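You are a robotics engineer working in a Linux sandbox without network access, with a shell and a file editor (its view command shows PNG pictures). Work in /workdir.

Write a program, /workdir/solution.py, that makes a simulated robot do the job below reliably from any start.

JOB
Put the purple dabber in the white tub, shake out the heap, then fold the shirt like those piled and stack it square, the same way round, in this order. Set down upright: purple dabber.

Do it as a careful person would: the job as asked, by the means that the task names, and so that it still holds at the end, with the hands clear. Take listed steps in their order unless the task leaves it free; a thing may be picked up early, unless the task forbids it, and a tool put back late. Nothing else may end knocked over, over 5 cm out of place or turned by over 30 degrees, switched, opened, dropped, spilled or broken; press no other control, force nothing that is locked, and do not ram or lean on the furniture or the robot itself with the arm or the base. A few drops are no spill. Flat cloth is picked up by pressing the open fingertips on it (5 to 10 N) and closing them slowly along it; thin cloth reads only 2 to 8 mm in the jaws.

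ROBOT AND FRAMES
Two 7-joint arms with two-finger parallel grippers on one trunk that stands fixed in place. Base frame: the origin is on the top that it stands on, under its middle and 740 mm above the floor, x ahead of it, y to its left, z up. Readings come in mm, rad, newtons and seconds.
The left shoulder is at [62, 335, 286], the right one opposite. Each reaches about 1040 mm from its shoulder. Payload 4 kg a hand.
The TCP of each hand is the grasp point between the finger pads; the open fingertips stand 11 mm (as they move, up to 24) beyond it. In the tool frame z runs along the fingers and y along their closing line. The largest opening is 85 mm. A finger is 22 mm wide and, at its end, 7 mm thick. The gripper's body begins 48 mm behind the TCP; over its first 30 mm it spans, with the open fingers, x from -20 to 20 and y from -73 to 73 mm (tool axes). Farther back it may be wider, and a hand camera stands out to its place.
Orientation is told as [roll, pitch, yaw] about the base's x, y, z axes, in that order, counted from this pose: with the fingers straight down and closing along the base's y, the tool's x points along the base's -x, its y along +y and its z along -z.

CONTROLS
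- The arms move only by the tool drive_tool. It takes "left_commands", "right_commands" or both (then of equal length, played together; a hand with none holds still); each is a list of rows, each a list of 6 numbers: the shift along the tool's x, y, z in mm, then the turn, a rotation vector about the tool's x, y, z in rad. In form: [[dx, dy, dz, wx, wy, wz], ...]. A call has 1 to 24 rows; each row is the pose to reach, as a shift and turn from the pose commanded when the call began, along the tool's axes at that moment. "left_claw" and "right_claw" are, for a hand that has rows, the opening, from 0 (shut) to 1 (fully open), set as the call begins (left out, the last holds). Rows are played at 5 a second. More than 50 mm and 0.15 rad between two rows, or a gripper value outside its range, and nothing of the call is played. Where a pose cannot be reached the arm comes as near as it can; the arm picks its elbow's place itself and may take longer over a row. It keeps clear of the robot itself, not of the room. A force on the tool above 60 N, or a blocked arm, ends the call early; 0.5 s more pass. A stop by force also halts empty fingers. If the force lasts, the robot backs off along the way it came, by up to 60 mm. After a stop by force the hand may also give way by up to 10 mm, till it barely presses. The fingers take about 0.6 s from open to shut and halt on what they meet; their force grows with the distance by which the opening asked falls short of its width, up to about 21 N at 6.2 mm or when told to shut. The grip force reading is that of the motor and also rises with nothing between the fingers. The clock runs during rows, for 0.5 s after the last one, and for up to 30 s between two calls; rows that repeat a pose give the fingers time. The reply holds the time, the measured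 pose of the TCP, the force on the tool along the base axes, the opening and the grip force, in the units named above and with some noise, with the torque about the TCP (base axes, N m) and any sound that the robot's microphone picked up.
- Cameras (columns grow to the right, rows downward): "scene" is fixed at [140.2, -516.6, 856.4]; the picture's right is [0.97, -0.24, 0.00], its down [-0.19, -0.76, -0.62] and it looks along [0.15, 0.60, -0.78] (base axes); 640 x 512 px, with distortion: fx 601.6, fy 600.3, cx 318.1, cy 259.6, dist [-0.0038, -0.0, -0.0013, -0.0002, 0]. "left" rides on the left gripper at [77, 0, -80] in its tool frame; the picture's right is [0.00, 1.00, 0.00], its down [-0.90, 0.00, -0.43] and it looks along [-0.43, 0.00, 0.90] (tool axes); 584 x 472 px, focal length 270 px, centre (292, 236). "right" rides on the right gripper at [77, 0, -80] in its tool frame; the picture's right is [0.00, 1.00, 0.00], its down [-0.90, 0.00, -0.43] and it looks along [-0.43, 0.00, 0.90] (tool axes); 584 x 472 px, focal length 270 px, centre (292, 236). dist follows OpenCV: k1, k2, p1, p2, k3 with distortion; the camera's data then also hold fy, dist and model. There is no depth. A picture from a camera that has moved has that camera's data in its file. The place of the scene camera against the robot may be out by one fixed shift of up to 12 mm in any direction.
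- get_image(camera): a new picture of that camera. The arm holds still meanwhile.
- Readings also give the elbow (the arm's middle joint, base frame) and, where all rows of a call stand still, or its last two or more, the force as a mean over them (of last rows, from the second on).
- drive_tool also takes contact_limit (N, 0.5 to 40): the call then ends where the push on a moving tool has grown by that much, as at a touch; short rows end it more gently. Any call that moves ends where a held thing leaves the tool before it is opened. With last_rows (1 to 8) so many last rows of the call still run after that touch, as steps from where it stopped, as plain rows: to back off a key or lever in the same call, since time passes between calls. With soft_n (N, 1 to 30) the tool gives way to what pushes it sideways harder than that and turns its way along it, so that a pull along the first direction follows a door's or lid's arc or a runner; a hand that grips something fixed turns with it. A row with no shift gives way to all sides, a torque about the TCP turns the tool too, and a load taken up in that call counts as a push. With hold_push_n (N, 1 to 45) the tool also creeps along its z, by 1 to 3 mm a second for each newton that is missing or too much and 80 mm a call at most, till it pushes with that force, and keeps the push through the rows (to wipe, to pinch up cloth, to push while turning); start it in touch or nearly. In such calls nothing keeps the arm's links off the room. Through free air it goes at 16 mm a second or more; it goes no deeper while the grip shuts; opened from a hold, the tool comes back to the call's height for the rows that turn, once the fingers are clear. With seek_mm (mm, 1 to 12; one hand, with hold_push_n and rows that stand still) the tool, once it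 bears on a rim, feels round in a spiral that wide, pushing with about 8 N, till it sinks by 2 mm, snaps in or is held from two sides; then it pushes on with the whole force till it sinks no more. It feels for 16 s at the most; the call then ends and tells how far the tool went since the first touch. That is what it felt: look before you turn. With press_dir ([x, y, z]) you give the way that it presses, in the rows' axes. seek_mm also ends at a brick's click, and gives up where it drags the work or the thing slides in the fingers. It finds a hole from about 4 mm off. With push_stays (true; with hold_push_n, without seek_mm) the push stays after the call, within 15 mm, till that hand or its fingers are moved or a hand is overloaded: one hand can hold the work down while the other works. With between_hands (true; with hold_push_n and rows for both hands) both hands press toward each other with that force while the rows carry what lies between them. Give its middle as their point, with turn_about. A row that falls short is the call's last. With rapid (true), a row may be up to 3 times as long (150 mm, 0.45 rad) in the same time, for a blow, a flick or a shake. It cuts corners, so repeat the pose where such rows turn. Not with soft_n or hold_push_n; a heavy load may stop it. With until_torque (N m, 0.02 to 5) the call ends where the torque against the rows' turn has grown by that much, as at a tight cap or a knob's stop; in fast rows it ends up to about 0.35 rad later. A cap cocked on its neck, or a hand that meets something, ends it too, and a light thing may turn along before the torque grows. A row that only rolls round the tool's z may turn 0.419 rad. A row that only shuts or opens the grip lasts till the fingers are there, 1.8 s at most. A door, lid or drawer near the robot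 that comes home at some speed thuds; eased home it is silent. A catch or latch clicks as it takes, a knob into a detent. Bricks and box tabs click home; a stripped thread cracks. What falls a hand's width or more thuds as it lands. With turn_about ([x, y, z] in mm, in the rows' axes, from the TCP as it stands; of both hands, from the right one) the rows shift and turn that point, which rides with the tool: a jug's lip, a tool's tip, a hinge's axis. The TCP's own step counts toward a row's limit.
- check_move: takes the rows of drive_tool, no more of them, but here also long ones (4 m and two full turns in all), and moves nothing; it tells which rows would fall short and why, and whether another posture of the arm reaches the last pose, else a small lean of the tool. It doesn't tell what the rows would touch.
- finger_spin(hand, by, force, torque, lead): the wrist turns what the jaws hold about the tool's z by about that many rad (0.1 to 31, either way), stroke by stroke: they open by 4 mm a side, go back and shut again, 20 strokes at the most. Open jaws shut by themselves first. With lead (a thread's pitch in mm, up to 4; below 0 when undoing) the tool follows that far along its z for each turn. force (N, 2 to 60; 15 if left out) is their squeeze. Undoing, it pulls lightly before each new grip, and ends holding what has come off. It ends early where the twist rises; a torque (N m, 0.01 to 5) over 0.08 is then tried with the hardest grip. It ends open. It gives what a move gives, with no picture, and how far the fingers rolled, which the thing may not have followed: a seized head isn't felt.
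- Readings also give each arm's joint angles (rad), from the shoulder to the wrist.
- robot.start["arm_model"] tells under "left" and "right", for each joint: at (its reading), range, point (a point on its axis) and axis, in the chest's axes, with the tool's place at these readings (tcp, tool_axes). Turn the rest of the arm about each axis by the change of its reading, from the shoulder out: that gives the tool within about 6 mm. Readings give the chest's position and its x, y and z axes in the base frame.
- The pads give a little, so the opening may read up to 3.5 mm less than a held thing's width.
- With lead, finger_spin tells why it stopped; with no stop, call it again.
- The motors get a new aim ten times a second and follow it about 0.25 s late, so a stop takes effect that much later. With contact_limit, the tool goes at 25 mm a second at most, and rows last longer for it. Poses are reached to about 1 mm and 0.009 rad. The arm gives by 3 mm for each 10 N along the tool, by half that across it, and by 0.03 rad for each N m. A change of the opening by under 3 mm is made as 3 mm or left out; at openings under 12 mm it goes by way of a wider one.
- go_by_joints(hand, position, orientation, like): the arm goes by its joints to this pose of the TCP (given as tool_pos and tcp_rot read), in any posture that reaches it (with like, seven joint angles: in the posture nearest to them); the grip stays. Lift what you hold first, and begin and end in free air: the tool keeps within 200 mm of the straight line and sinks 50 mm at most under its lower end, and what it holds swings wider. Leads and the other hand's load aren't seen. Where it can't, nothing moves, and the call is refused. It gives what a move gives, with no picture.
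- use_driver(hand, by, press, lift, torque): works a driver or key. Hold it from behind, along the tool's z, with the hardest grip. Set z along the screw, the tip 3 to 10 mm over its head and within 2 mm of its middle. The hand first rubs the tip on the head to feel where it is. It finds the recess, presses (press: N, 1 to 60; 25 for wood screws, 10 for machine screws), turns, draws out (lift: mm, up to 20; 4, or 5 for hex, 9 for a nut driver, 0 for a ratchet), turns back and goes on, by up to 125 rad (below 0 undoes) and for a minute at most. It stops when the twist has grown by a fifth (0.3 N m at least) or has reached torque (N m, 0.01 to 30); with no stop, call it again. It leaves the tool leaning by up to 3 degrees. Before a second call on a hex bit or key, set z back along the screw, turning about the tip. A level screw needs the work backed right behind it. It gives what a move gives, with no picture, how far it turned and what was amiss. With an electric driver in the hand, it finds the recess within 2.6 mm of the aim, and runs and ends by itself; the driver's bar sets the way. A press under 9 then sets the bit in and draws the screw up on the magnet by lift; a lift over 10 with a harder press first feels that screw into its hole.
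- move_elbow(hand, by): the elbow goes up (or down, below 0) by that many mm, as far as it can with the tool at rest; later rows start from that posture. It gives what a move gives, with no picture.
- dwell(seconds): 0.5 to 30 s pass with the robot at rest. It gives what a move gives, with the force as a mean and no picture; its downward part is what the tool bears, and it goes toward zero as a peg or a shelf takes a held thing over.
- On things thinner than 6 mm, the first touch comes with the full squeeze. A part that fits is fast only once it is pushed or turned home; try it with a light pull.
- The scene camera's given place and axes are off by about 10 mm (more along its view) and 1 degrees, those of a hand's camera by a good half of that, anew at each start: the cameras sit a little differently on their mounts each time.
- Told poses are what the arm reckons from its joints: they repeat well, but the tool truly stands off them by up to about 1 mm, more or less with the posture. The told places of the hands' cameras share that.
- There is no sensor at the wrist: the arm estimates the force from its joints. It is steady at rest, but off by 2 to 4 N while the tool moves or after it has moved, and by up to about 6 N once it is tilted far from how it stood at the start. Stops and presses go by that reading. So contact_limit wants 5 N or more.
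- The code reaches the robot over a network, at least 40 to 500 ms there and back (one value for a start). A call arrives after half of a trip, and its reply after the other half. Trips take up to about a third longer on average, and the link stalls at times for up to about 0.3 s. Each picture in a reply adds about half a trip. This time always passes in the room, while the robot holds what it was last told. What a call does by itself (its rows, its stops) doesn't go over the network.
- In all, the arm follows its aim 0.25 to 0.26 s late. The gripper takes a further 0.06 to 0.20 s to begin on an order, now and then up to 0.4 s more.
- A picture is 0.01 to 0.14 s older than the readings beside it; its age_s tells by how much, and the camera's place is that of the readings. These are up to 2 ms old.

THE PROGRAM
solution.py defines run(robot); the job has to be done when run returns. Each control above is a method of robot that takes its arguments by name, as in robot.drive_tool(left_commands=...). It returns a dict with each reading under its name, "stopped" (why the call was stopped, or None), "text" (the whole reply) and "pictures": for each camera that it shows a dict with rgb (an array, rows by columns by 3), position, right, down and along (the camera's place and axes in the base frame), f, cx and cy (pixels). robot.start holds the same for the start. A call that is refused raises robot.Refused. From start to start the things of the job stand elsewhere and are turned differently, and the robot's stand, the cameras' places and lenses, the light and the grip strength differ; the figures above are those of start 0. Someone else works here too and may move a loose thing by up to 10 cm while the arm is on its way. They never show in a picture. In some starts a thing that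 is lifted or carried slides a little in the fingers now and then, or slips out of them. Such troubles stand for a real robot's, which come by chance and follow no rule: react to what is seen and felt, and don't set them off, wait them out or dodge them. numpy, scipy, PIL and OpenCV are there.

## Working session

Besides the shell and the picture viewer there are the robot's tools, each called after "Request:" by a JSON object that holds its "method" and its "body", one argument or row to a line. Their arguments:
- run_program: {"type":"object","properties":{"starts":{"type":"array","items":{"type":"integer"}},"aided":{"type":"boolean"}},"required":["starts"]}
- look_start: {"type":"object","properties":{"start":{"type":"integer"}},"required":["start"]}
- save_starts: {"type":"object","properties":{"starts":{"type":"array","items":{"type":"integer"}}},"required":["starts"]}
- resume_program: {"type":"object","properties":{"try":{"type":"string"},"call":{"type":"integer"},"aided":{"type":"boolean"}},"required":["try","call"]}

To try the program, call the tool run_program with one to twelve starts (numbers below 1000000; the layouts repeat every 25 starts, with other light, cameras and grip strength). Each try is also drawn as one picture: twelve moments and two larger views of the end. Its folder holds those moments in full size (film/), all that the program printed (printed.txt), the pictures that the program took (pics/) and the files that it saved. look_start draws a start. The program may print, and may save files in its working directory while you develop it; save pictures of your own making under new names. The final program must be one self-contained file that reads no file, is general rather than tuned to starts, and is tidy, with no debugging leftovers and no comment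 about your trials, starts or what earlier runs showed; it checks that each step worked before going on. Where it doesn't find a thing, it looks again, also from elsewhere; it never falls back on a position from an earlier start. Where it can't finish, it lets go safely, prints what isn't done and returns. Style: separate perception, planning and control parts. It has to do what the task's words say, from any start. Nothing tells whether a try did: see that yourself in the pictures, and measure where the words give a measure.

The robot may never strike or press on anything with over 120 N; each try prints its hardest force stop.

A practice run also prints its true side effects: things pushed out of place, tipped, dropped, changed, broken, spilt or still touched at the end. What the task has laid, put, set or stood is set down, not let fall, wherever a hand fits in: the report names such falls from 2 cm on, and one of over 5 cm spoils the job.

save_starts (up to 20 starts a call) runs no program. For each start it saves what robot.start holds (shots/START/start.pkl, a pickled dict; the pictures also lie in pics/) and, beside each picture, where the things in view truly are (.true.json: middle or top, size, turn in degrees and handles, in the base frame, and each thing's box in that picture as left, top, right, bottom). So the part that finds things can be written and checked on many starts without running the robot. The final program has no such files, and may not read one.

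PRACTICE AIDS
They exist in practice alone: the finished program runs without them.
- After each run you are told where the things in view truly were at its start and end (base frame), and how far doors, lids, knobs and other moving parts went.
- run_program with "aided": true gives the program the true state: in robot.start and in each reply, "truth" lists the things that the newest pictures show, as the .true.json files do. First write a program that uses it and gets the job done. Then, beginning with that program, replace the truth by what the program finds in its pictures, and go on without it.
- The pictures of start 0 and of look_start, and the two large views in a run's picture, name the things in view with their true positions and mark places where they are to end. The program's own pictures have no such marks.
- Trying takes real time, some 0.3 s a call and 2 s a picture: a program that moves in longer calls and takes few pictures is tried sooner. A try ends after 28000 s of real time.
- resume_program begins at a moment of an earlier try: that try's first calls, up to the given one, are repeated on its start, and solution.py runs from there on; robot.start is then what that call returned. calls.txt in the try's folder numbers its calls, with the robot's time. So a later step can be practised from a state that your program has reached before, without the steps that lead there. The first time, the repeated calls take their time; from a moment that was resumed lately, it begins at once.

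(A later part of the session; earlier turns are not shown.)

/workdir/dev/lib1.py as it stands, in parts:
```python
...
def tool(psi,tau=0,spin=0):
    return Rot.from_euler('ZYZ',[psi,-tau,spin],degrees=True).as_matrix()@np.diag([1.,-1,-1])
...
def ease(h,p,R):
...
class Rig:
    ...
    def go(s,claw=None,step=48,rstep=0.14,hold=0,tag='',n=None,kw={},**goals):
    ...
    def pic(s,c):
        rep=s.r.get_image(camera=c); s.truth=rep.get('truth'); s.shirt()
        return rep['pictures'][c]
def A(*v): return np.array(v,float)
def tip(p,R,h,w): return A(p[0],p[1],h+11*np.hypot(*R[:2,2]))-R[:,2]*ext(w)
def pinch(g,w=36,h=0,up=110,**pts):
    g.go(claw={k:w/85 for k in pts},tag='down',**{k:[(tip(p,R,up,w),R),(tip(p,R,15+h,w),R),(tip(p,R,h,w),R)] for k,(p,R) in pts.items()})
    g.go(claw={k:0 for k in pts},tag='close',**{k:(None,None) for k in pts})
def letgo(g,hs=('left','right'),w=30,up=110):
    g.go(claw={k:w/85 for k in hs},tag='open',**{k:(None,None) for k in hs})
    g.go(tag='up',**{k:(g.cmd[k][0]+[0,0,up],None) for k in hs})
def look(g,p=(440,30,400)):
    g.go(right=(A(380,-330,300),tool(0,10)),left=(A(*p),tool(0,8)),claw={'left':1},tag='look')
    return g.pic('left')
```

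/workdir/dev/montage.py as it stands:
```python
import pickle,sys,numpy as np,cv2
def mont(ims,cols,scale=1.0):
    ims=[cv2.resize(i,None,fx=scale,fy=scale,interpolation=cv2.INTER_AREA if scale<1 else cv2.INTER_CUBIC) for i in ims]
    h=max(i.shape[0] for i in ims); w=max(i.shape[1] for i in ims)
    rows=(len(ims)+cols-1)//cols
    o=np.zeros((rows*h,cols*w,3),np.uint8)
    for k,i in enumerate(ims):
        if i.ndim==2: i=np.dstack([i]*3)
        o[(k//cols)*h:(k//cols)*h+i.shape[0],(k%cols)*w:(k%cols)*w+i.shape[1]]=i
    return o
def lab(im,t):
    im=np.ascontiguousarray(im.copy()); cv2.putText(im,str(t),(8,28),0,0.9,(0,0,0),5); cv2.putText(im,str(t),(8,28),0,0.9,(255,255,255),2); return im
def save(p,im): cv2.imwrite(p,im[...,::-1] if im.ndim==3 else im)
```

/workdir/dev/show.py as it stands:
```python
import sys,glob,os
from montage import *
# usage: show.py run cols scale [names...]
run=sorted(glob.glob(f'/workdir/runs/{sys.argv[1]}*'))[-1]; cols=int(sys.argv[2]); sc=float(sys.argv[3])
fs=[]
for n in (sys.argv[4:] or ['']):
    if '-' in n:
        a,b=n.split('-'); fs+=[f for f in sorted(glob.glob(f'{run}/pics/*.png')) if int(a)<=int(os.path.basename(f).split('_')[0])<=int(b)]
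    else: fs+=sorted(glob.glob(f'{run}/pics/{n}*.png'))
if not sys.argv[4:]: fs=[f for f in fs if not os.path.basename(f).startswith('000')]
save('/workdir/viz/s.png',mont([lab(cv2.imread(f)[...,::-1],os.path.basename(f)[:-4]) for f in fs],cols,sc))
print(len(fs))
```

View /workdir/viz/s.png

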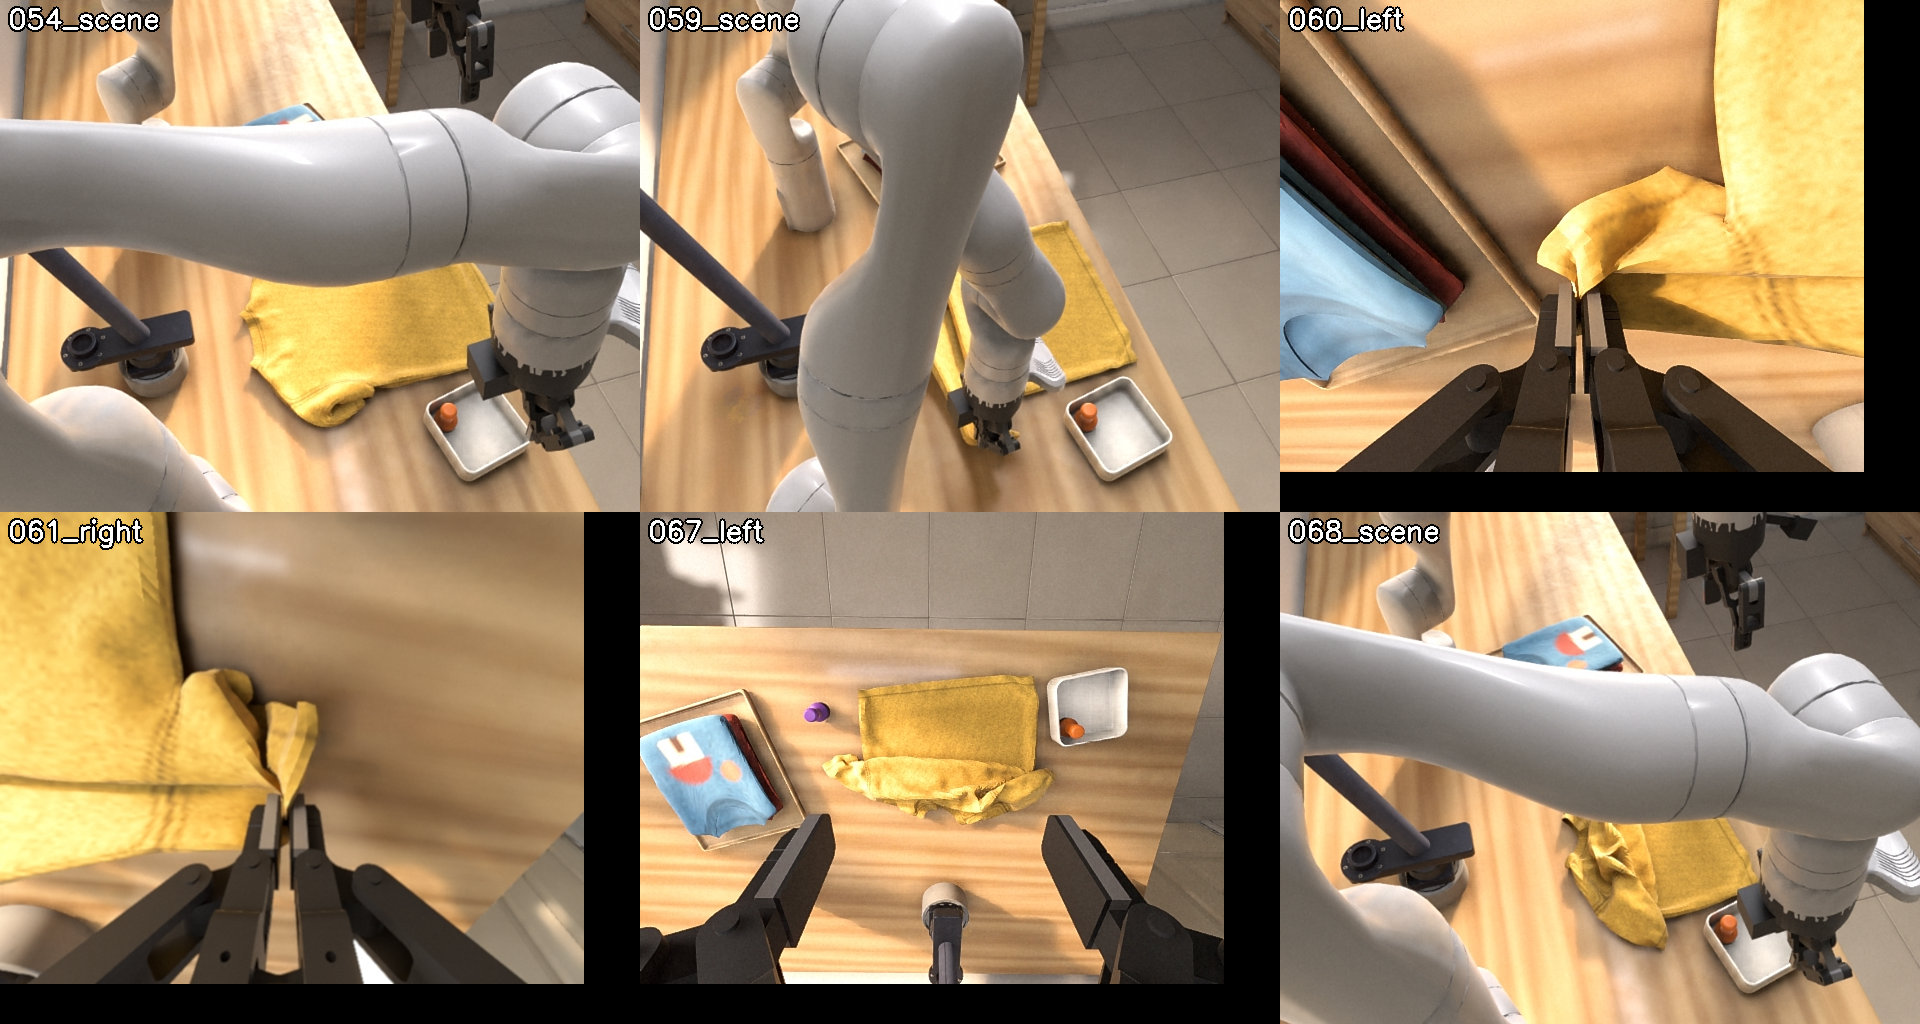

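```bash
cd /workdir; cat >> dev/lib1.py <<'E'
def epinch(g,w=40,h=0,up=90,**pts):
    # pts: hand -> (point for inner finger, inward direction, R)
    P={k:(A(*p[:2],0),A(*d[:2],0),ease(k,tip(p,R,0,w),R)) for k,(p,d,R) in pts.items()}
    g.go(claw={k:w/85 for k in pts},tag='down',**{k:[(tip(p-d*w/2,R,z,w),R) for z in (up,15+h,h)] for k,(p,d,R) in P.items()})
    g.go(claw={k:0 for k in pts},tag='close',**{k:(tip(p-d*2,R,h-0.5,0),R) for k,(p,d,R) in P.items()})
    return {k:P[k][2] for k in P}
def arc(a,b,R,top,z1,n=8):
    out=[]
    for t in np.linspace(0,np.pi,n+1)[1:]:
        f=(1-np.cos(t))/2; out.append((tip(A(*a[:2],0)*(1-f)+A(*b[:2],0)*f,R,z1*f+top*np.sin(t),0),R))
    return out
E
cat > dev/e7.py <<'E'
def run(robot):
    g=Rig(robot)
    R=epinch(g,right=((240,-147),(0,1),tool(0,0)),left=((532,-119),(0,1),tool(0,0)))
    g.go(right=arc((240,-147),(240,-11),R['right'],50,12),left=arc((532,-119),(532,-29),R['left'],35,8),tag='fold')
    g.pic('left'); g.pic('right')
    letgo(g,w=55,up=100); look(g)
    R=epinch(g,left=((250,198),(0,-1),tool(0,0)),right=((528,156),(0,-1),tool(0,0)))
    g.go(left=arc((250,198),(250,14),R['left'],65,12),right=arc((528,156),(528,64),R['right'],35,8),tag='fold')
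    g.pic('left'); g.pic('right')
    letgo(g,w=55,up=100); look(g); g.pic('scene')
E
cat dev/lib1.py dev/e7.py > solution.py
```

```text
(no output)
```

Request:
{"method": "resume_program", "body": {
  "try": "008_start0",
  "call": 39,
  "aided": true
}}

```text
start 0: the program ran to its end; ended at 102 s after 19 calls; force stops 0; side effects: none; picture: runs/010_start0/film.png
truly, at the start (base frame, mm): purple dabber middle [426.0, 232.0, 25.0], turned 113.0 degrees; dabber tub top [441.0, -231.0, 4.0], turned 102.0 degrees; yellow painting shirt middle [246.0, -223.0, 32.0], its own corners (two of the hem, then the upper outer ends) [[242.0, -174.0, 1.0], [267.0, -235.0, 1.0], [298.0, -294.0, 1.0], [184.0, -185.0, 1.0]], the middle of its top edge [270.0, -257.0, 34.0], 19% lying open; white tub middle [441.0, -231.0, 20.0], turned 102.0 degrees; orange dabber middle [405.0, -207.0, 29.0], turned 102.0 degrees
truly, at the end (base frame, mm): purple dabber middle [426.0, 232.0, 25.0], turned 113.0 degrees; dabber tub top [441.0, -231.0, 4.0], turned 102.0 degrees; yellow painting shirt middle [352.0, 15.0, 7.0], its own corners (two of the hem, then the upper outer ends) [[554.0, 96.0, 28.0], [569.0, -40.0, 18.0], [280.0, -43.0, 34.0], [274.0, 14.0, 20.0]], the middle of its top edge [157.0, 10.0, 2.0], 57% lying open; orange dabber middle [405.0, -207.0, 29.0], turned 102.0 degrees; white tub middle [441.0, -231.0, 20.0], turned 102.0 degrees
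```

```bash
cd /workdir; d=$(ls -d runs/* | tail -1); cut -c1-250 $d/log.txt; python3 dev/show.py 010 4 0.8
```

```text
[down] t=75.3 (7s) L(533.7 -139.2 24.0) w40.5 F(0.5 2.1 7.0) R(239.7 -164.3 26.0) w41.6 F(-3.6 4.2 11.6) 
[close] t=76.7 (16s) L(533.7 -121.3 25.9) w3.6 F(0.3 0.4 5.6) R(239.2 -147.9 27.1) w2.4 F(-1.6 -2.0 10.4) 
[fold] t=79.7 (37s) L(532.5 -28.5 32.6) w3.6 F(0.3 -0.5 2.6) R(238.3 -10.8 37.8) w2.4 F(-1.8 2.1 2.4) 
   truth {'centre': [351, 40, 6], 'corners': [[580, -64, -2], [552, 177, 2], [212, 193, 15], [165, -71, 17]], 'top_z': 34, 'own_corners': [[552, 177, 2], [563, -40, 15], [283, -19, 31], [265, 204, 1]], 'lies_open': 0.71, 'neck': [157, 10, 2]}
   truth {'centre': [351, 40, 6], 'corners': [[580, -64, -2], [552, 177, 2], [212, 193, 15], [165, -71, 17]], 'top_z': 34, 'own_corners': [[552, 177, 2], [563, -40, 15], [283, -19, 31], [265, 204, 1]], 'lies_open': 0.71, 'neck': [157, 10, 2]}
[open] t=81.8 (53s) L(531.9 -28.0 32.1) w55.2 F(0.0 -0.6 1.3) R(238.4 -10.8 37.7) w55.2 F(-1.9 2.1 2.0) 
[up] t=83.2 (61s) L(531.9 -27.8 132.3) w55.2 F(0.6 -1.0 1.3) R(238.1 -10.9 137.9) w55.2 F(-0.9 0.2 2.4) 
[look] t=86.4 (64s) L(439.7 30.2 400.0) w85.3 F(0.0 -2.4 0.6) R(379.1 -329.4 300.3) w55.2 F(-2.0 1.9 0.6) 
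   truth {'centre': [351, 37, 6], 'corners': [[576, -76, 9], [552, 177, 2], [212, 193, 15], [165, -74, 14]], 'top_z': 37, 'own_corners': [[552, 177, 2], [568, -40, 18], [280, -42, 34], [265, 204, 1]], 'lies_open': 0.74, 'neck': [157, 10, 2]}
[down] t=90.5 (73s) L(251.1 214.8 26.6) w42.8 F(-0.9 -1.1 13.6) R(525.8 178.6 25.5) w40.5 F(-3.2 0.5 5.7) 
[close] t=91.8 (86s) L(251.4 199.8 27.4) w1.5 F(0.1 4.6 8.5) R(525.8 160.9 27.2) w2.4 F(-3.8 1.7 5.6) 
[fold] t=94.9 (112s) L(252.5 11.6 37.4) w1.5 F(-0.7 0.6 0.9) R(525.1 64.6 33.2) w2.4 F(-2.7 1.6 0.3) 
   truth {'centre': [352, 13, 7], 'corners': [[576, -77, 9], [577, 105, 3], [176, 110, 8], [165, -75, 14]], 'top_z': 37, 'own_corners': [[544, 75, 19], [569, -40, 18], [280, -42, 34], [270, 20, 16]], 'lies_open': 0.55, 'neck': [157, 10, 2]}
   truth {'centre': [352, 13, 7], 'corners': [[576, -77, 9], [577, 105, 4], [176, 110, 8], [165, -75, 14]], 'top_z': 37, 'own_corners': [[544, 75, 19], [569, -40, 18], [280, -42, 34], [270, 20, 16]], 'lies_open': 0.55, 'neck': [157, 10, 2]}
[open] t=96.9 (126s) L(252.5 11.7 37.3) w55.2 F(-0.6 0.6 1.0) R(525.5 64.3 32.1) w54.7 F(-2.9 0.8 0.8) 
[up] t=98.2 (134s) L(252.9 12.2 137.7) w55.2 F(-1.1 0.1 0.3) R(525.3 63.9 133.1) w54.7 F(-1.6 1.9 1.9) 
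[look] t=101.6 (141s) L(440.6 30.7 400.1) w85.3 F(-1.5 0.3 1.6) R(379.3 -330.1 299.7) w54.7 F(-1.3 1.5 0.0) 
   truth {'centre': [352, 15, 7], 'corners': [[576, -77, 9], [576, 117, -3], [175, 112, 6], [165, -75, 13]], 'top_z': 38, 'own_corners': [[554, 96, 28], [569, -40, 18], [280, -43, 34], [274, 14, 20]], 'lies_open': 0.57, 'neck': [157, 10, 2]}
   truth {'centre': [352, 15, 7], 'corners': [[576, -77, 9], [576, 117, -3], [175, 112, 6], [165, -75, 13]], 'top_z': 38, 'own_corners': [[554, 96, 28], [569, -40, 18], [280, -43, 34], [274, 14, 20]], 'lies_open': 0.57, 'neck': [157, 10, 2]}
8
```

View /workdir/viz/s.png

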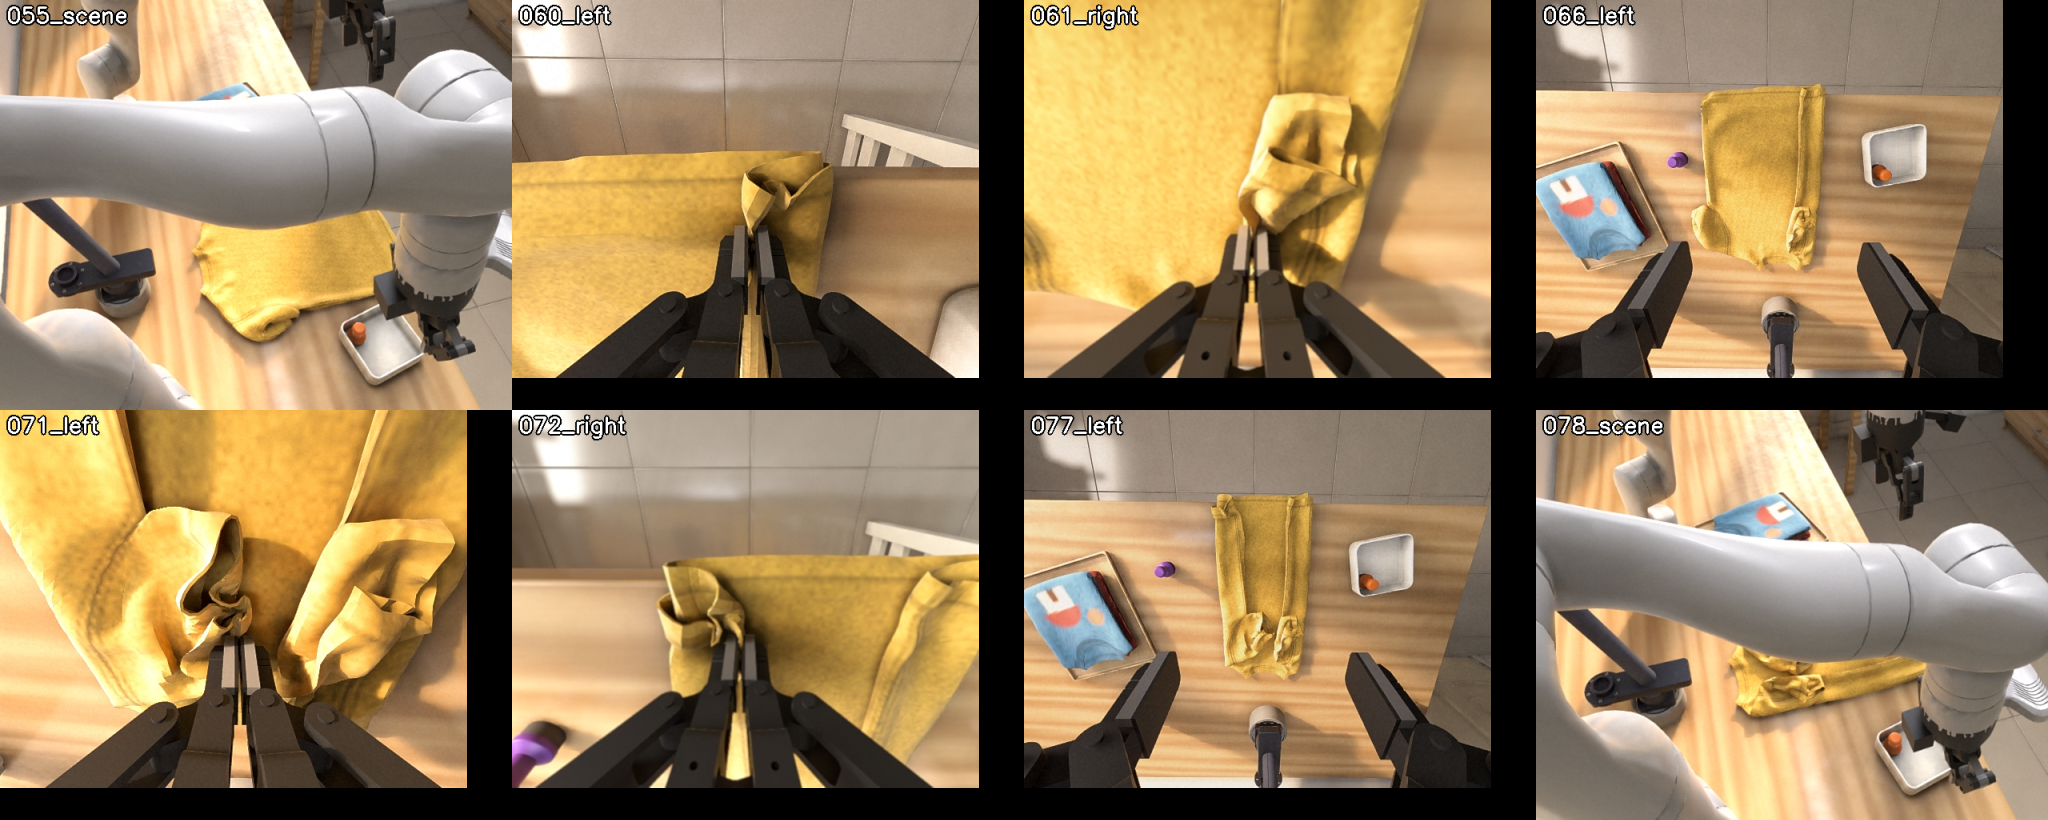

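```bash
cd /workdir; cat > dev/e8.py <<'E'
def run(robot):
    g=Rig(robot)
    g.go(left=(A(300,130,250),tool(45,0)),right=(A(300,-100,250),tool(-45,0)),claw={'left':.5,'right':.5})
    yl,yr=86,-52
    Rl,Rr=tool(90,-14),tool(-90,-14)
    R=epinch(g,left=((192,yl),(1,0),Rl),right=((188,yr),(1,0),Rr))
    g.pic('left'); g.pic('right')
    def both(pts,tilt=-14,**k): return g.go(left=[(tip(A(x,yl,0),tool(90,tilt),z,0),tool(90,tilt)) for x,z in pts],right=[(tip(A(x,yr,0),tool(-90,tilt),z,0),tool(-90,tilt)) for x,z in pts],**k)
    both([(215,110),(290,240),(400,350),(460,410)],tag='lift',hold=2)
    g.pic('scene'); g.pic('left'); g.pic('right')
    both([(470,385),(440,330),(350,240),(290,185),(330,150),(400,100),(445,35)],tag='lay',step=35)
    g.pic('scene')
    g.go(left=(tip(A(458,yl,0),Rl,33,30),None),right=(tip(A(458,yr,0),Rr,33,30),None),claw={'left':.4,'right':.4},tag='open')
    both([(500,26),(520,120)],tag='wipe')
    g.go(left=(A(380,150,300),tool(30,0)),right=(A(380,-200,300),tool(-30,0)))
    look(g,(380,20,300)); g.pic('scene')
E
cat dev/lib1.py dev/e8.py > solution.py; tail -1 runs/010*/calls.txt
```

```text
58 102.1 s get_image
```

Request:
{"method": "resume_program", "body": {
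  "try": "010_start0",
  "call": 58,
  "aided": true
}}

```text
start 0: the program ran to its end; ended at 128 s after 18 calls; force stops 0; side effects: none; picture: runs/011_start0/film.png
truly, at the start (base frame, mm): purple dabber middle [426.0, 232.0, 25.0], turned 113.0 degrees; dabber tub top [441.0, -231.0, 4.0], turned 102.0 degrees; yellow painting shirt middle [246.0, -223.0, 32.0], its own corners (two of the hem, then the upper outer ends) [[242.0, -174.0, 1.0], [267.0, -235.0, 1.0], [298.0, -294.0, 1.0], [184.0, -185.0, 1.0]], the middle of its top edge [270.0, -257.0, 34.0], 19% lying open; white tub middle [441.0, -231.0, 20.0], turned 102.0 degrees; orange dabber middle [405.0, -207.0, 29.0], turned 102.0 degrees
truly, at the end (base frame, mm): purple dabber middle [426.0, 232.0, 25.0], turned 113.0 degrees; dabber tub top [441.0, -231.0, 4.0], turned 102.0 degrees; yellow painting shirt middle [412.0, -49.0, 22.0], its own corners (two of the hem, then the upper outer ends) [[504.0, 48.0, 23.0], [582.0, -64.0, 13.0], [352.0, 30.0, 37.0], [412.0, -91.0, 1.0]], the middle of its top edge [406.0, -40.0, 71.0], 29% lying open; orange dabber middle [405.0, -207.0, 29.0], turned 102.0 degrees; white tub middle [441.0, -231.0, 20.0], turned 102.0 degrees
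```

```bash
cd /workdir; d=$(ls -d runs/* | tail -1); cut -c1-250 $d/log.txt | uniq; python3 dev/show.py 011 4 0.8
```

```text
[] t=105.1 (3s) L(299.9 129.6 249.8) w42.0 F(0.7 1.6 0.9) R(299.6 -102.0 250.1) w42.8 F(-0.8 0.5 1.4) 
[down] t=107.7 (9s) L(176.1 88.1 25.4) w42.0 F(2.8 -0.1 10.9) R(169.6 -56.4 26.6) w41.6 F(0.0 -1.0 14.0) 
[close] t=109.3 (25s) L(192.5 88.5 26.9) w8.0 F(-0.3 0.4 8.7) R(187.5 -56.0 28.6) w5.2 F(-1.4 1.6 11.0) 
   truth {'centre': [352, 15, 7], 'corners': [[574, -75, 10], [575, 117, -3], [176, 108, 7], [189, -77, 0]], 'top_z': 38, 'own_corners': [[554, 95, 28], [567, -39, 18], [281, -44, 34], [268, 6, 16]], 'lies_open': 0.55, 'neck': [166, 1, 3]}
   truth {'centre': [352, 15, 7], 'corners': [[574, -75, 10], [575, 117, -3], [176, 108, 7], [189, -78, 0]], 'top_z': 38, 'own_corners': [[554, 95, 28], [567, -39, 18], [281, -44, 34], [268, 6, 16]], 'lies_open': 0.55, 'neck': [167, 1, 3]}
[lift] t=111.0 (43s) L(211.5 91.6 118.8) w0.0 F(-2.1 -2.7 -0.9) R(210.6 -59.0 118.5) w3.6 F(-2.5 0.5 -0.2) stopped in row 3 (left hand): the held thing left the tool; the commanded pose is now the measured one
   TEXT ['stopped in row 3 (left hand): the held thing left the tool; the commanded pose is now the measured one'] [1.309, 0.22, 0.559, 2.449, -0.649, 0.468, -1.766] [0.949, 0.237, 0.037, 2.396, -0.436, 0.361, -2.093]
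   truth {'centre': [352, 10, 16], 'corners': [[575, -74, 10], [571, 119, 0], [163, 81, 8], [211, -77, 82]], 'top_z': 106, 'own_corners': [[549, 96, 28], [567, -37, 18], [300, -34, 45], [276, 5, 27]], 'lies_open': 0.53, 'neck': [183, -14, 57]}
   truth {'centre': [352, 10, 17], 'corners': [[575, -74, 10], [571, 119, 0], [163, 81, 9], [211, -77, 82]], 'top_z': 106, 'own_corners': [[549, 96, 28], [567, -37, 18], [300, -34, 45], [276, 5, 27]], 'lies_open': 0.53, 'neck': [183, -14, 58]}
   truth {'centre': [352, 10, 17], 'corners': [[575, -74, 10], [571, 119, 0], [163, 81, 8], [211, -77, 82]], 'top_z': 106, 'own_corners': [[549, 96, 28], [567, -37, 18], [300, -34, 45], [276, 5, 27]], 'lies_open': 0.53, 'neck': [183, -14, 58]}
[lay] t=118.2 (97s) L(353.3 92.3 158.7) w0.0 F(-0.9 -0.3 0.0) R(352.6 -56.5 159.3) w3.6 F(-2.1 1.7 1.4) 
[lay] t=119.8 (113s) L(445.7 91.9 60.6) w0.0 F(-0.3 -0.5 1.7) R(444.7 -56.7 61.0) w3.6 F(-3.3 0.8 1.9) 
   truth {'centre': [415, -50, 23], 'corners': [[593, -96, 1], [506, 75, 2], [344, 23, 54], [368, -124, 32]], 'top_z': 94, 'own_corners': [[504, 47, 23], [582, -64, 14], [360, 26, 56], [412, -91, 1]], 'lies_open': 0.28, 'neck': [412, -32, 65]}
[open] t=121.5 (127s) L(458.3 91.5 57.7) w34.0 F(-0.9 0.0 0.6) R(457.4 -57.0 57.8) w33.6 F(-3.0 1.2 1.9) 
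[wipe] t=123.0 (136s) L(520.2 92.3 146.7) w34.0 F(-0.2 0.4 2.5) R(519.4 -56.9 146.0) w33.6 F(-1.9 -0.1 1.2) 
[] t=125.4 (142s) L(379.9 150.3 300.5) w34.0 F(1.1 0.9 1.0) R(378.3 -199.4 300.1) w33.6 F(-2.3 1.8 1.6) 
[look] t=127.0 (143s) L(379.6 19.1 299.9) w85.3 F(-1.5 -0.2 0.5) R(378.5 -329.3 300.0) w33.6 F(-2.7 1.8 1.7) 
   truth {'centre': [412, -49, 22], 'corners': [[593, -95, 0], [506, 75, 2], [337, 26, 34], [362, -123, 30]], 'top_z': 88, 'own_corners': [[504, 48, 23], [582, -64, 13], [352, 30, 37], [412, -91, 1]], 'lies_open': 0.29, 'neck': [406, -40, 71]}
9
```

View /workdir/viz/s.png

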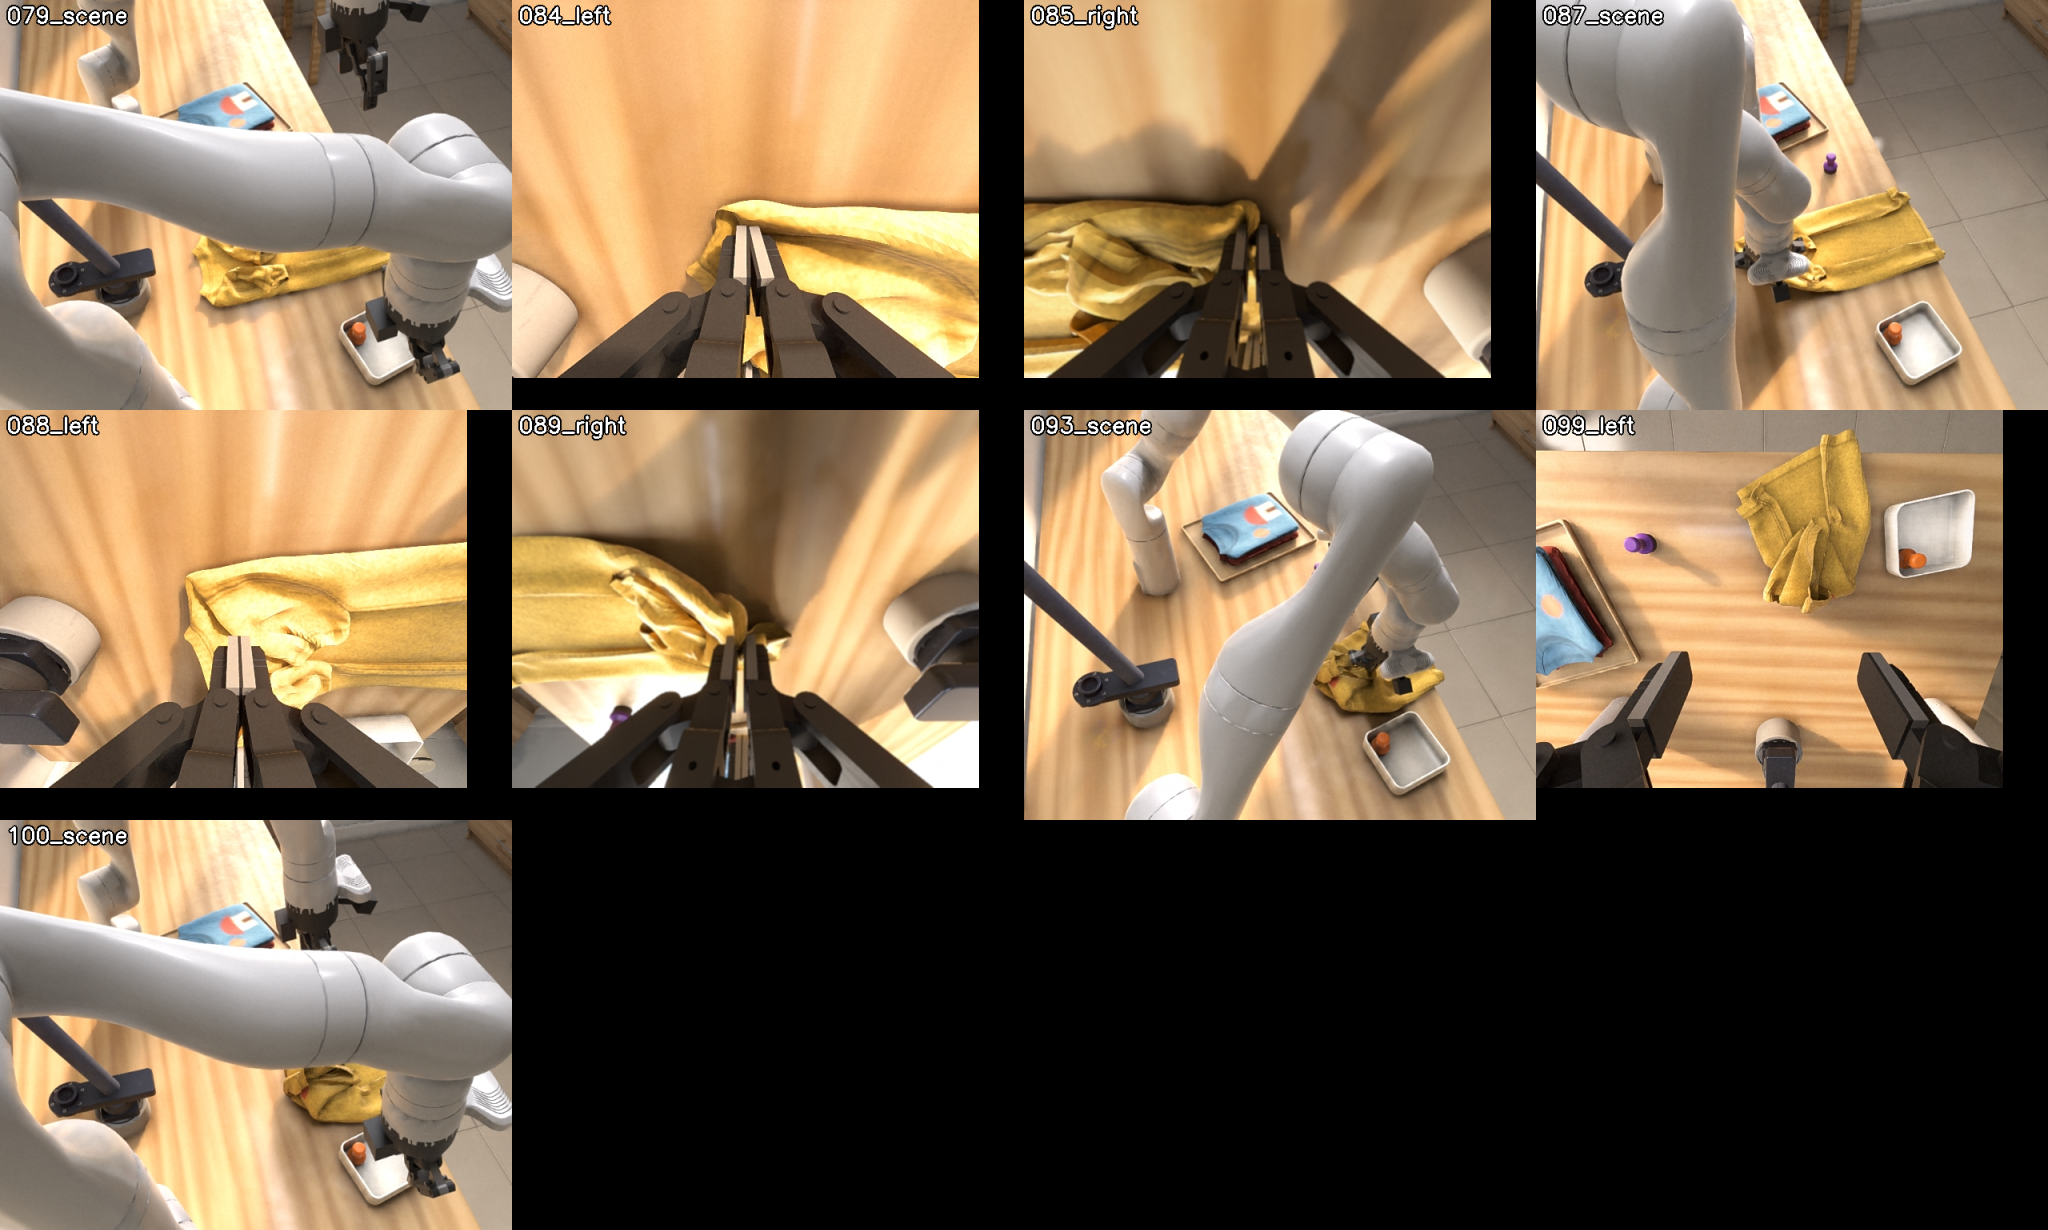

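```bash
cd /workdir; cat > dev/e9.py <<'E'
def run(robot):
    g=Rig(robot)
    g.go(left=(A(300,130,250),tool(45,0)),right=(A(300,-100,250),tool(-45,0)),claw={'left':.5,'right':.5})
    yl,yr=86,-52
    Rl,Rr=tool(90,-14),tool(-90,-14)
    pinch(g,w=40,h=0,left=(A(205,yl,0),Rl),right=(A(198,yr,0),Rr))
    g.pic('left'); g.pic('right')
    def both(pts,tilt=-14,**k): return g.go(left=[(tip(A(x,yl,0),tool(90,tilt),z,0),tool(90,tilt)) for x,z in pts],right=[(tip(A(x,yr,0),tool(-90,tilt),z,0),tool(-90,tilt)) for x,z in pts],**k)
    if both([(225,110),(300,240),(400,350),(460,410)],tag='lift',hold=2)['stopped']: return
    g.pic('scene'); g.pic('left'); g.pic('right')
    both([(470,375),(440,320),(350,230),(290,175),(330,140),(400,90),(430,30)],tag='lay',step=35)
    g.pic('scene')
    g.go(left=(tip(A(443,yl,0),Rl,28,30),None),right=(tip(A(443,yr,0),Rr,28,30),None),claw={'left':.4,'right':.4},tag='open')
    both([(490,22),(510,120)],tag='wipe')
    g.go(left=(A(380,150,300),tool(30,0)),right=(A(380,-200,300),tool(-30,0)))
    look(g,(380,20,300)); g.pic('scene')
E
cat dev/lib1.py dev/e9.py > solution.py
```

```text
(no output)
```

Request:
{"method": "resume_program", "body": {
  "try": "010_start0",
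  "call": 58,
  "aided": true
}}

```text
start 0: the program ran to its end; ended at 129 s after 17 calls; force stops 0; side effects: none; picture: runs/012_start0/film.png
truly, at the start (base frame, mm): purple dabber middle [426.0, 232.0, 25.0], turned 113.0 degrees; dabber tub top [441.0, -231.0, 4.0], turned 102.0 degrees; yellow painting shirt middle [246.0, -223.0, 32.0], its own corners (two of the hem, then the upper outer ends) [[242.0, -174.0, 1.0], [267.0, -235.0, 1.0], [298.0, -294.0, 1.0], [184.0, -185.0, 1.0]], the middle of its top edge [270.0, -257.0, 34.0], 19% lying open; white tub middle [441.0, -231.0, 20.0], turned 102.0 degrees; orange dabber middle [405.0, -207.0, 29.0], turned 102.0 degrees
truly, at the end (base frame, mm): purple dabber middle [426.0, 232.0, 25.0], turned 113.0 degrees; dabber tub top [441.0, -231.0, 4.0], turned 102.0 degrees; yellow painting shirt middle [407.0, 15.0, 19.0], its own corners (two of the hem, then the upper outer ends) [[486.0, 10.0, 7.0], [496.0, -1.0, 4.0], [424.0, -50.0, 9.0], [404.0, 66.0, 13.0]], the middle of its top edge [410.0, 2.0, 53.0], 22% lying open; orange dabber middle [405.0, -207.0, 29.0], turned 102.0 degrees; white tub middle [441.0, -231.0, 20.0], turned 102.0 degrees
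```

```bash
cd /workdir; d=$(ls -d runs/* | tail -1); cut -c1-250 $d/log.txt | uniq; python3 dev/show.py 012 3 0.9
```

```text
[] t=105.1 (3s) L(300.6 129.3 249.9) w42.0 F(1.0 1.6 0.8) R(299.6 -101.3 250.2) w42.8 F(-0.7 1.3 0.3) 
[down] t=107.8 (13s) L(207.6 90.8 26.6) w41.2 F(2.8 1.0 11.1) R(199.3 -58.5 27.0) w41.6 F(-3.3 -0.5 10.8) 
[close] t=110.3 (46s) L(207.8 90.9 28.2) w4.1 F(2.4 2.1 16.7) R(199.9 -57.9 28.9) w5.2 F(0.5 1.6 14.5) 
   truth {'centre': [343, 16, 7], 'corners': [[567, -74, 11], [568, 118, 1], [185, 104, 11], [148, -45, 12]], 'top_z': 38, 'own_corners': [[545, 96, 28], [560, -37, 17], [269, -43, 34], [266, 15, 19]], 'lies_open': 0.55, 'neck': [163, 9, 4]}
[lift] t=115.3 (129s) L(460.1 90.7 435.8) w3.6 F(0.4 -0.8 -0.8) R(459.4 -58.2 436.3) w4.1 F(-2.1 0.0 2.4) 
   truth {'centre': [469, 11, 263], 'corners': [[506, -65, 54], [514, 81, 345], [432, 96, 408], [425, -62, 410]], 'top_z': 434, 'own_corners': [[486, -2, 58], [502, -16, 50], [516, -32, 344], [510, 73, 353]], 'lies_open': 0.11, 'neck': [424, 5, 398]}
   truth {'centre': [465, 11, 263], 'corners': [[496, -66, 53], [514, 80, 345], [432, 96, 409], [425, -62, 410]], 'top_z': 434, 'own_corners': [[475, -3, 58], [491, -16, 49], [516, -32, 344], [510, 72, 353]], 'lies_open': 0.11, 'neck': [424, 5, 398]}
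   truth {'centre': [463, 11, 263], 'corners': [[489, -67, 52], [513, 80, 345], [432, 96, 409], [425, -62, 410]], 'top_z': 434, 'own_corners': [[470, -3, 58], [485, -17, 49], [515, -32, 343], [509, 72, 352]], 'lies_open': 0.1, 'neck': [423, 5, 398]}
[lay] t=120.4 (205s) L(430.2 92.6 55.9) w3.6 F(0.1 0.4 -0.7) R(429.1 -57.9 56.6) w4.1 F(-2.4 -0.3 1.8) 
   truth {'centre': [404, 15, 18], 'corners': [[498, -51, 13], [513, 63, 16], [321, 88, 19], [326, -77, 13]], 'top_z': 62, 'own_corners': [[484, 9, 6], [496, -2, 9], [421, -50, 6], [405, 66, 12]], 'lies_open': 0.22, 'neck': [394, 3, 46]}
[open] t=122.1 (231s) L(442.8 91.6 53.3) w33.6 F(-0.2 0.8 -0.5) R(442.2 -58.1 53.4) w34.0 F(-1.8 0.8 1.6) 
[wipe] t=124.3 (256s) L(510.2 92.2 145.8) w33.6 F(2.3 0.7 1.9) R(509.2 -58.2 146.4) w34.0 F(-2.5 2.1 0.5) 
[] t=126.7 (263s) L(380.2 149.5 300.0) w33.6 F(0.2 0.7 0.9) R(379.0 -200.7 300.5) w34.0 F(-3.1 0.6 1.7) 
[look] t=128.4 (266s) L(380.1 19.3 299.1) w84.8 F(-0.9 1.1 1.0) R(379.2 -330.8 300.9) w34.0 F(-1.4 1.7 -0.4) 
   truth {'centre': [407, 15, 19], 'corners': [[497, -54, 20], [514, 65, 14], [320, 87, 19], [328, -78, 12]], 'top_z': 73, 'own_corners': [[486, 10, 7], [496, -1, 4], [424, -50, 9], [404, 66, 13]], 'lies_open': 0.22, 'neck': [410, 2, 53]}
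9
```

View /workdir/viz/s.png

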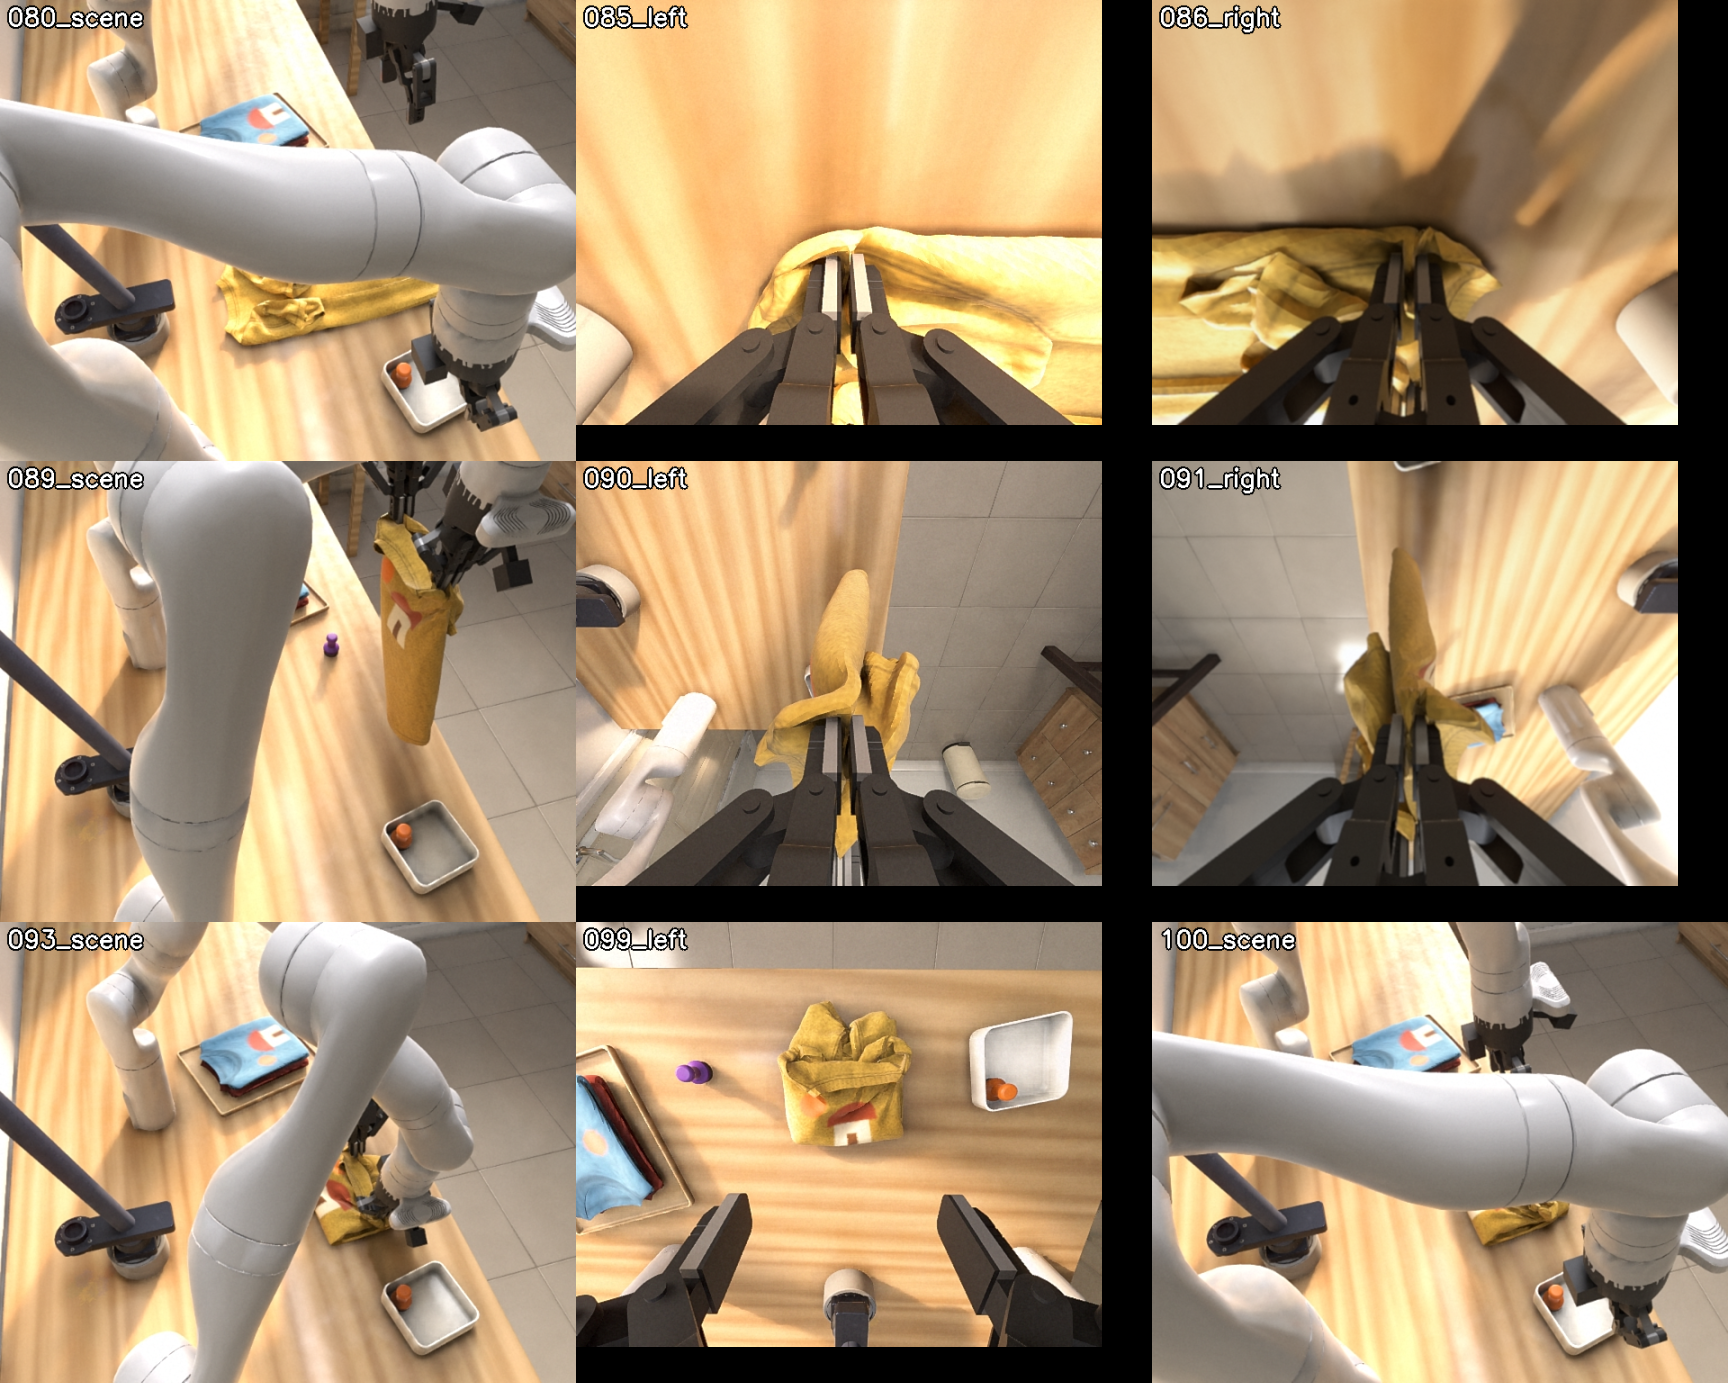

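```bash
cd /workdir; cat > dev/e10.py <<'E'
def run(robot):
    g=Rig(robot)
    Rl,Rr=tool(-15,0),tool(15,0); yl,yr=160,-128
    Rl=ease('left',tip(A(205,yl,0),Rl,0,40),Rl); Rr=ease('right',tip(A(205,yr,0),Rr,0,40),Rr)
    pinch(g,w=30,h=0,left=(A(203,yl,0),Rl),right=(A(202,yr,0),Rr))
    def both(pts,**k): return g.go(left=[(tip(A(x,yl-d,0),Rl,z,0),Rl) for x,z,d in pts],right=[(tip(A(x,yr+d,0),Rr,z,0),Rr) for x,z,d in pts],**k)
    if both([(225,90,15),(290,190,15)],tag='lift')['stopped']: return
    g.pic('scene'); g.pic('left'); g.pic('right')
    both([(290,130,15),(290,220,15),(290,130,15),(290,220,15),(290,190,15),(290,190,15)],step=140,rstep=.4,kw={'rapid':True},tag='shake')
    g.pic('scene'); g.pic('left'); g.pic('right')
    both([(240,120,15),(205,60,40),(190,10,65)],tag='lay',step=35)
    g.pic('left'); g.pic('right')
    both([(170,8,12)],tag='spread',step=20)
    letgo(g,w=45); look(g); g.pic('scene')
E
cat dev/lib1.py dev/e10.py > solution.py
```

```text
(no output)
```

Request:
{"method": "resume_program", "body": {
  "try": "008_start0",
  "call": 39,
  "aided": true
}}

```text
start 0: the program ran to its end; ended at 93 s after 19 calls; force stops 0; side effects: none; picture: runs/013_start0/film.png
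truly, at the start (base frame, mm): purple dabber middle [426.0, 232.0, 25.0], turned 113.0 degrees; dabber tub top [441.0, -231.0, 4.0], turned 102.0 degrees; yellow painting shirt middle [246.0, -223.0, 32.0], its own corners (two of the hem, then the upper outer ends) [[242.0, -174.0, 1.0], [267.0, -235.0, 1.0], [298.0, -294.0, 1.0], [184.0, -185.0, 1.0]], the middle of its top edge [270.0, -257.0, 34.0], 19% lying open; white tub middle [441.0, -231.0, 20.0], turned 102.0 degrees; orange dabber middle [405.0, -207.0, 29.0], turned 102.0 degrees
truly, at the end (base frame, mm): purple dabber middle [426.0, 232.0, 25.0], turned 113.0 degrees; dabber tub top [441.0, -231.0, 4.0], turned 102.0 degrees; yellow painting shirt middle [326.0, 12.0, 5.0], its own corners (two of the hem, then the upper outer ends) [[543.0, 178.0, 2.0], [549.0, -133.0, 7.0], [222.0, -160.0, 1.0], [207.0, 185.0, 6.0]], the middle of its top edge [140.0, -11.0, 2.0], 90% lying open; orange dabber middle [405.0, -207.0, 29.0], turned 102.0 degrees; white tub middle [441.0, -231.0, 20.0], turned 102.0 degrees
```

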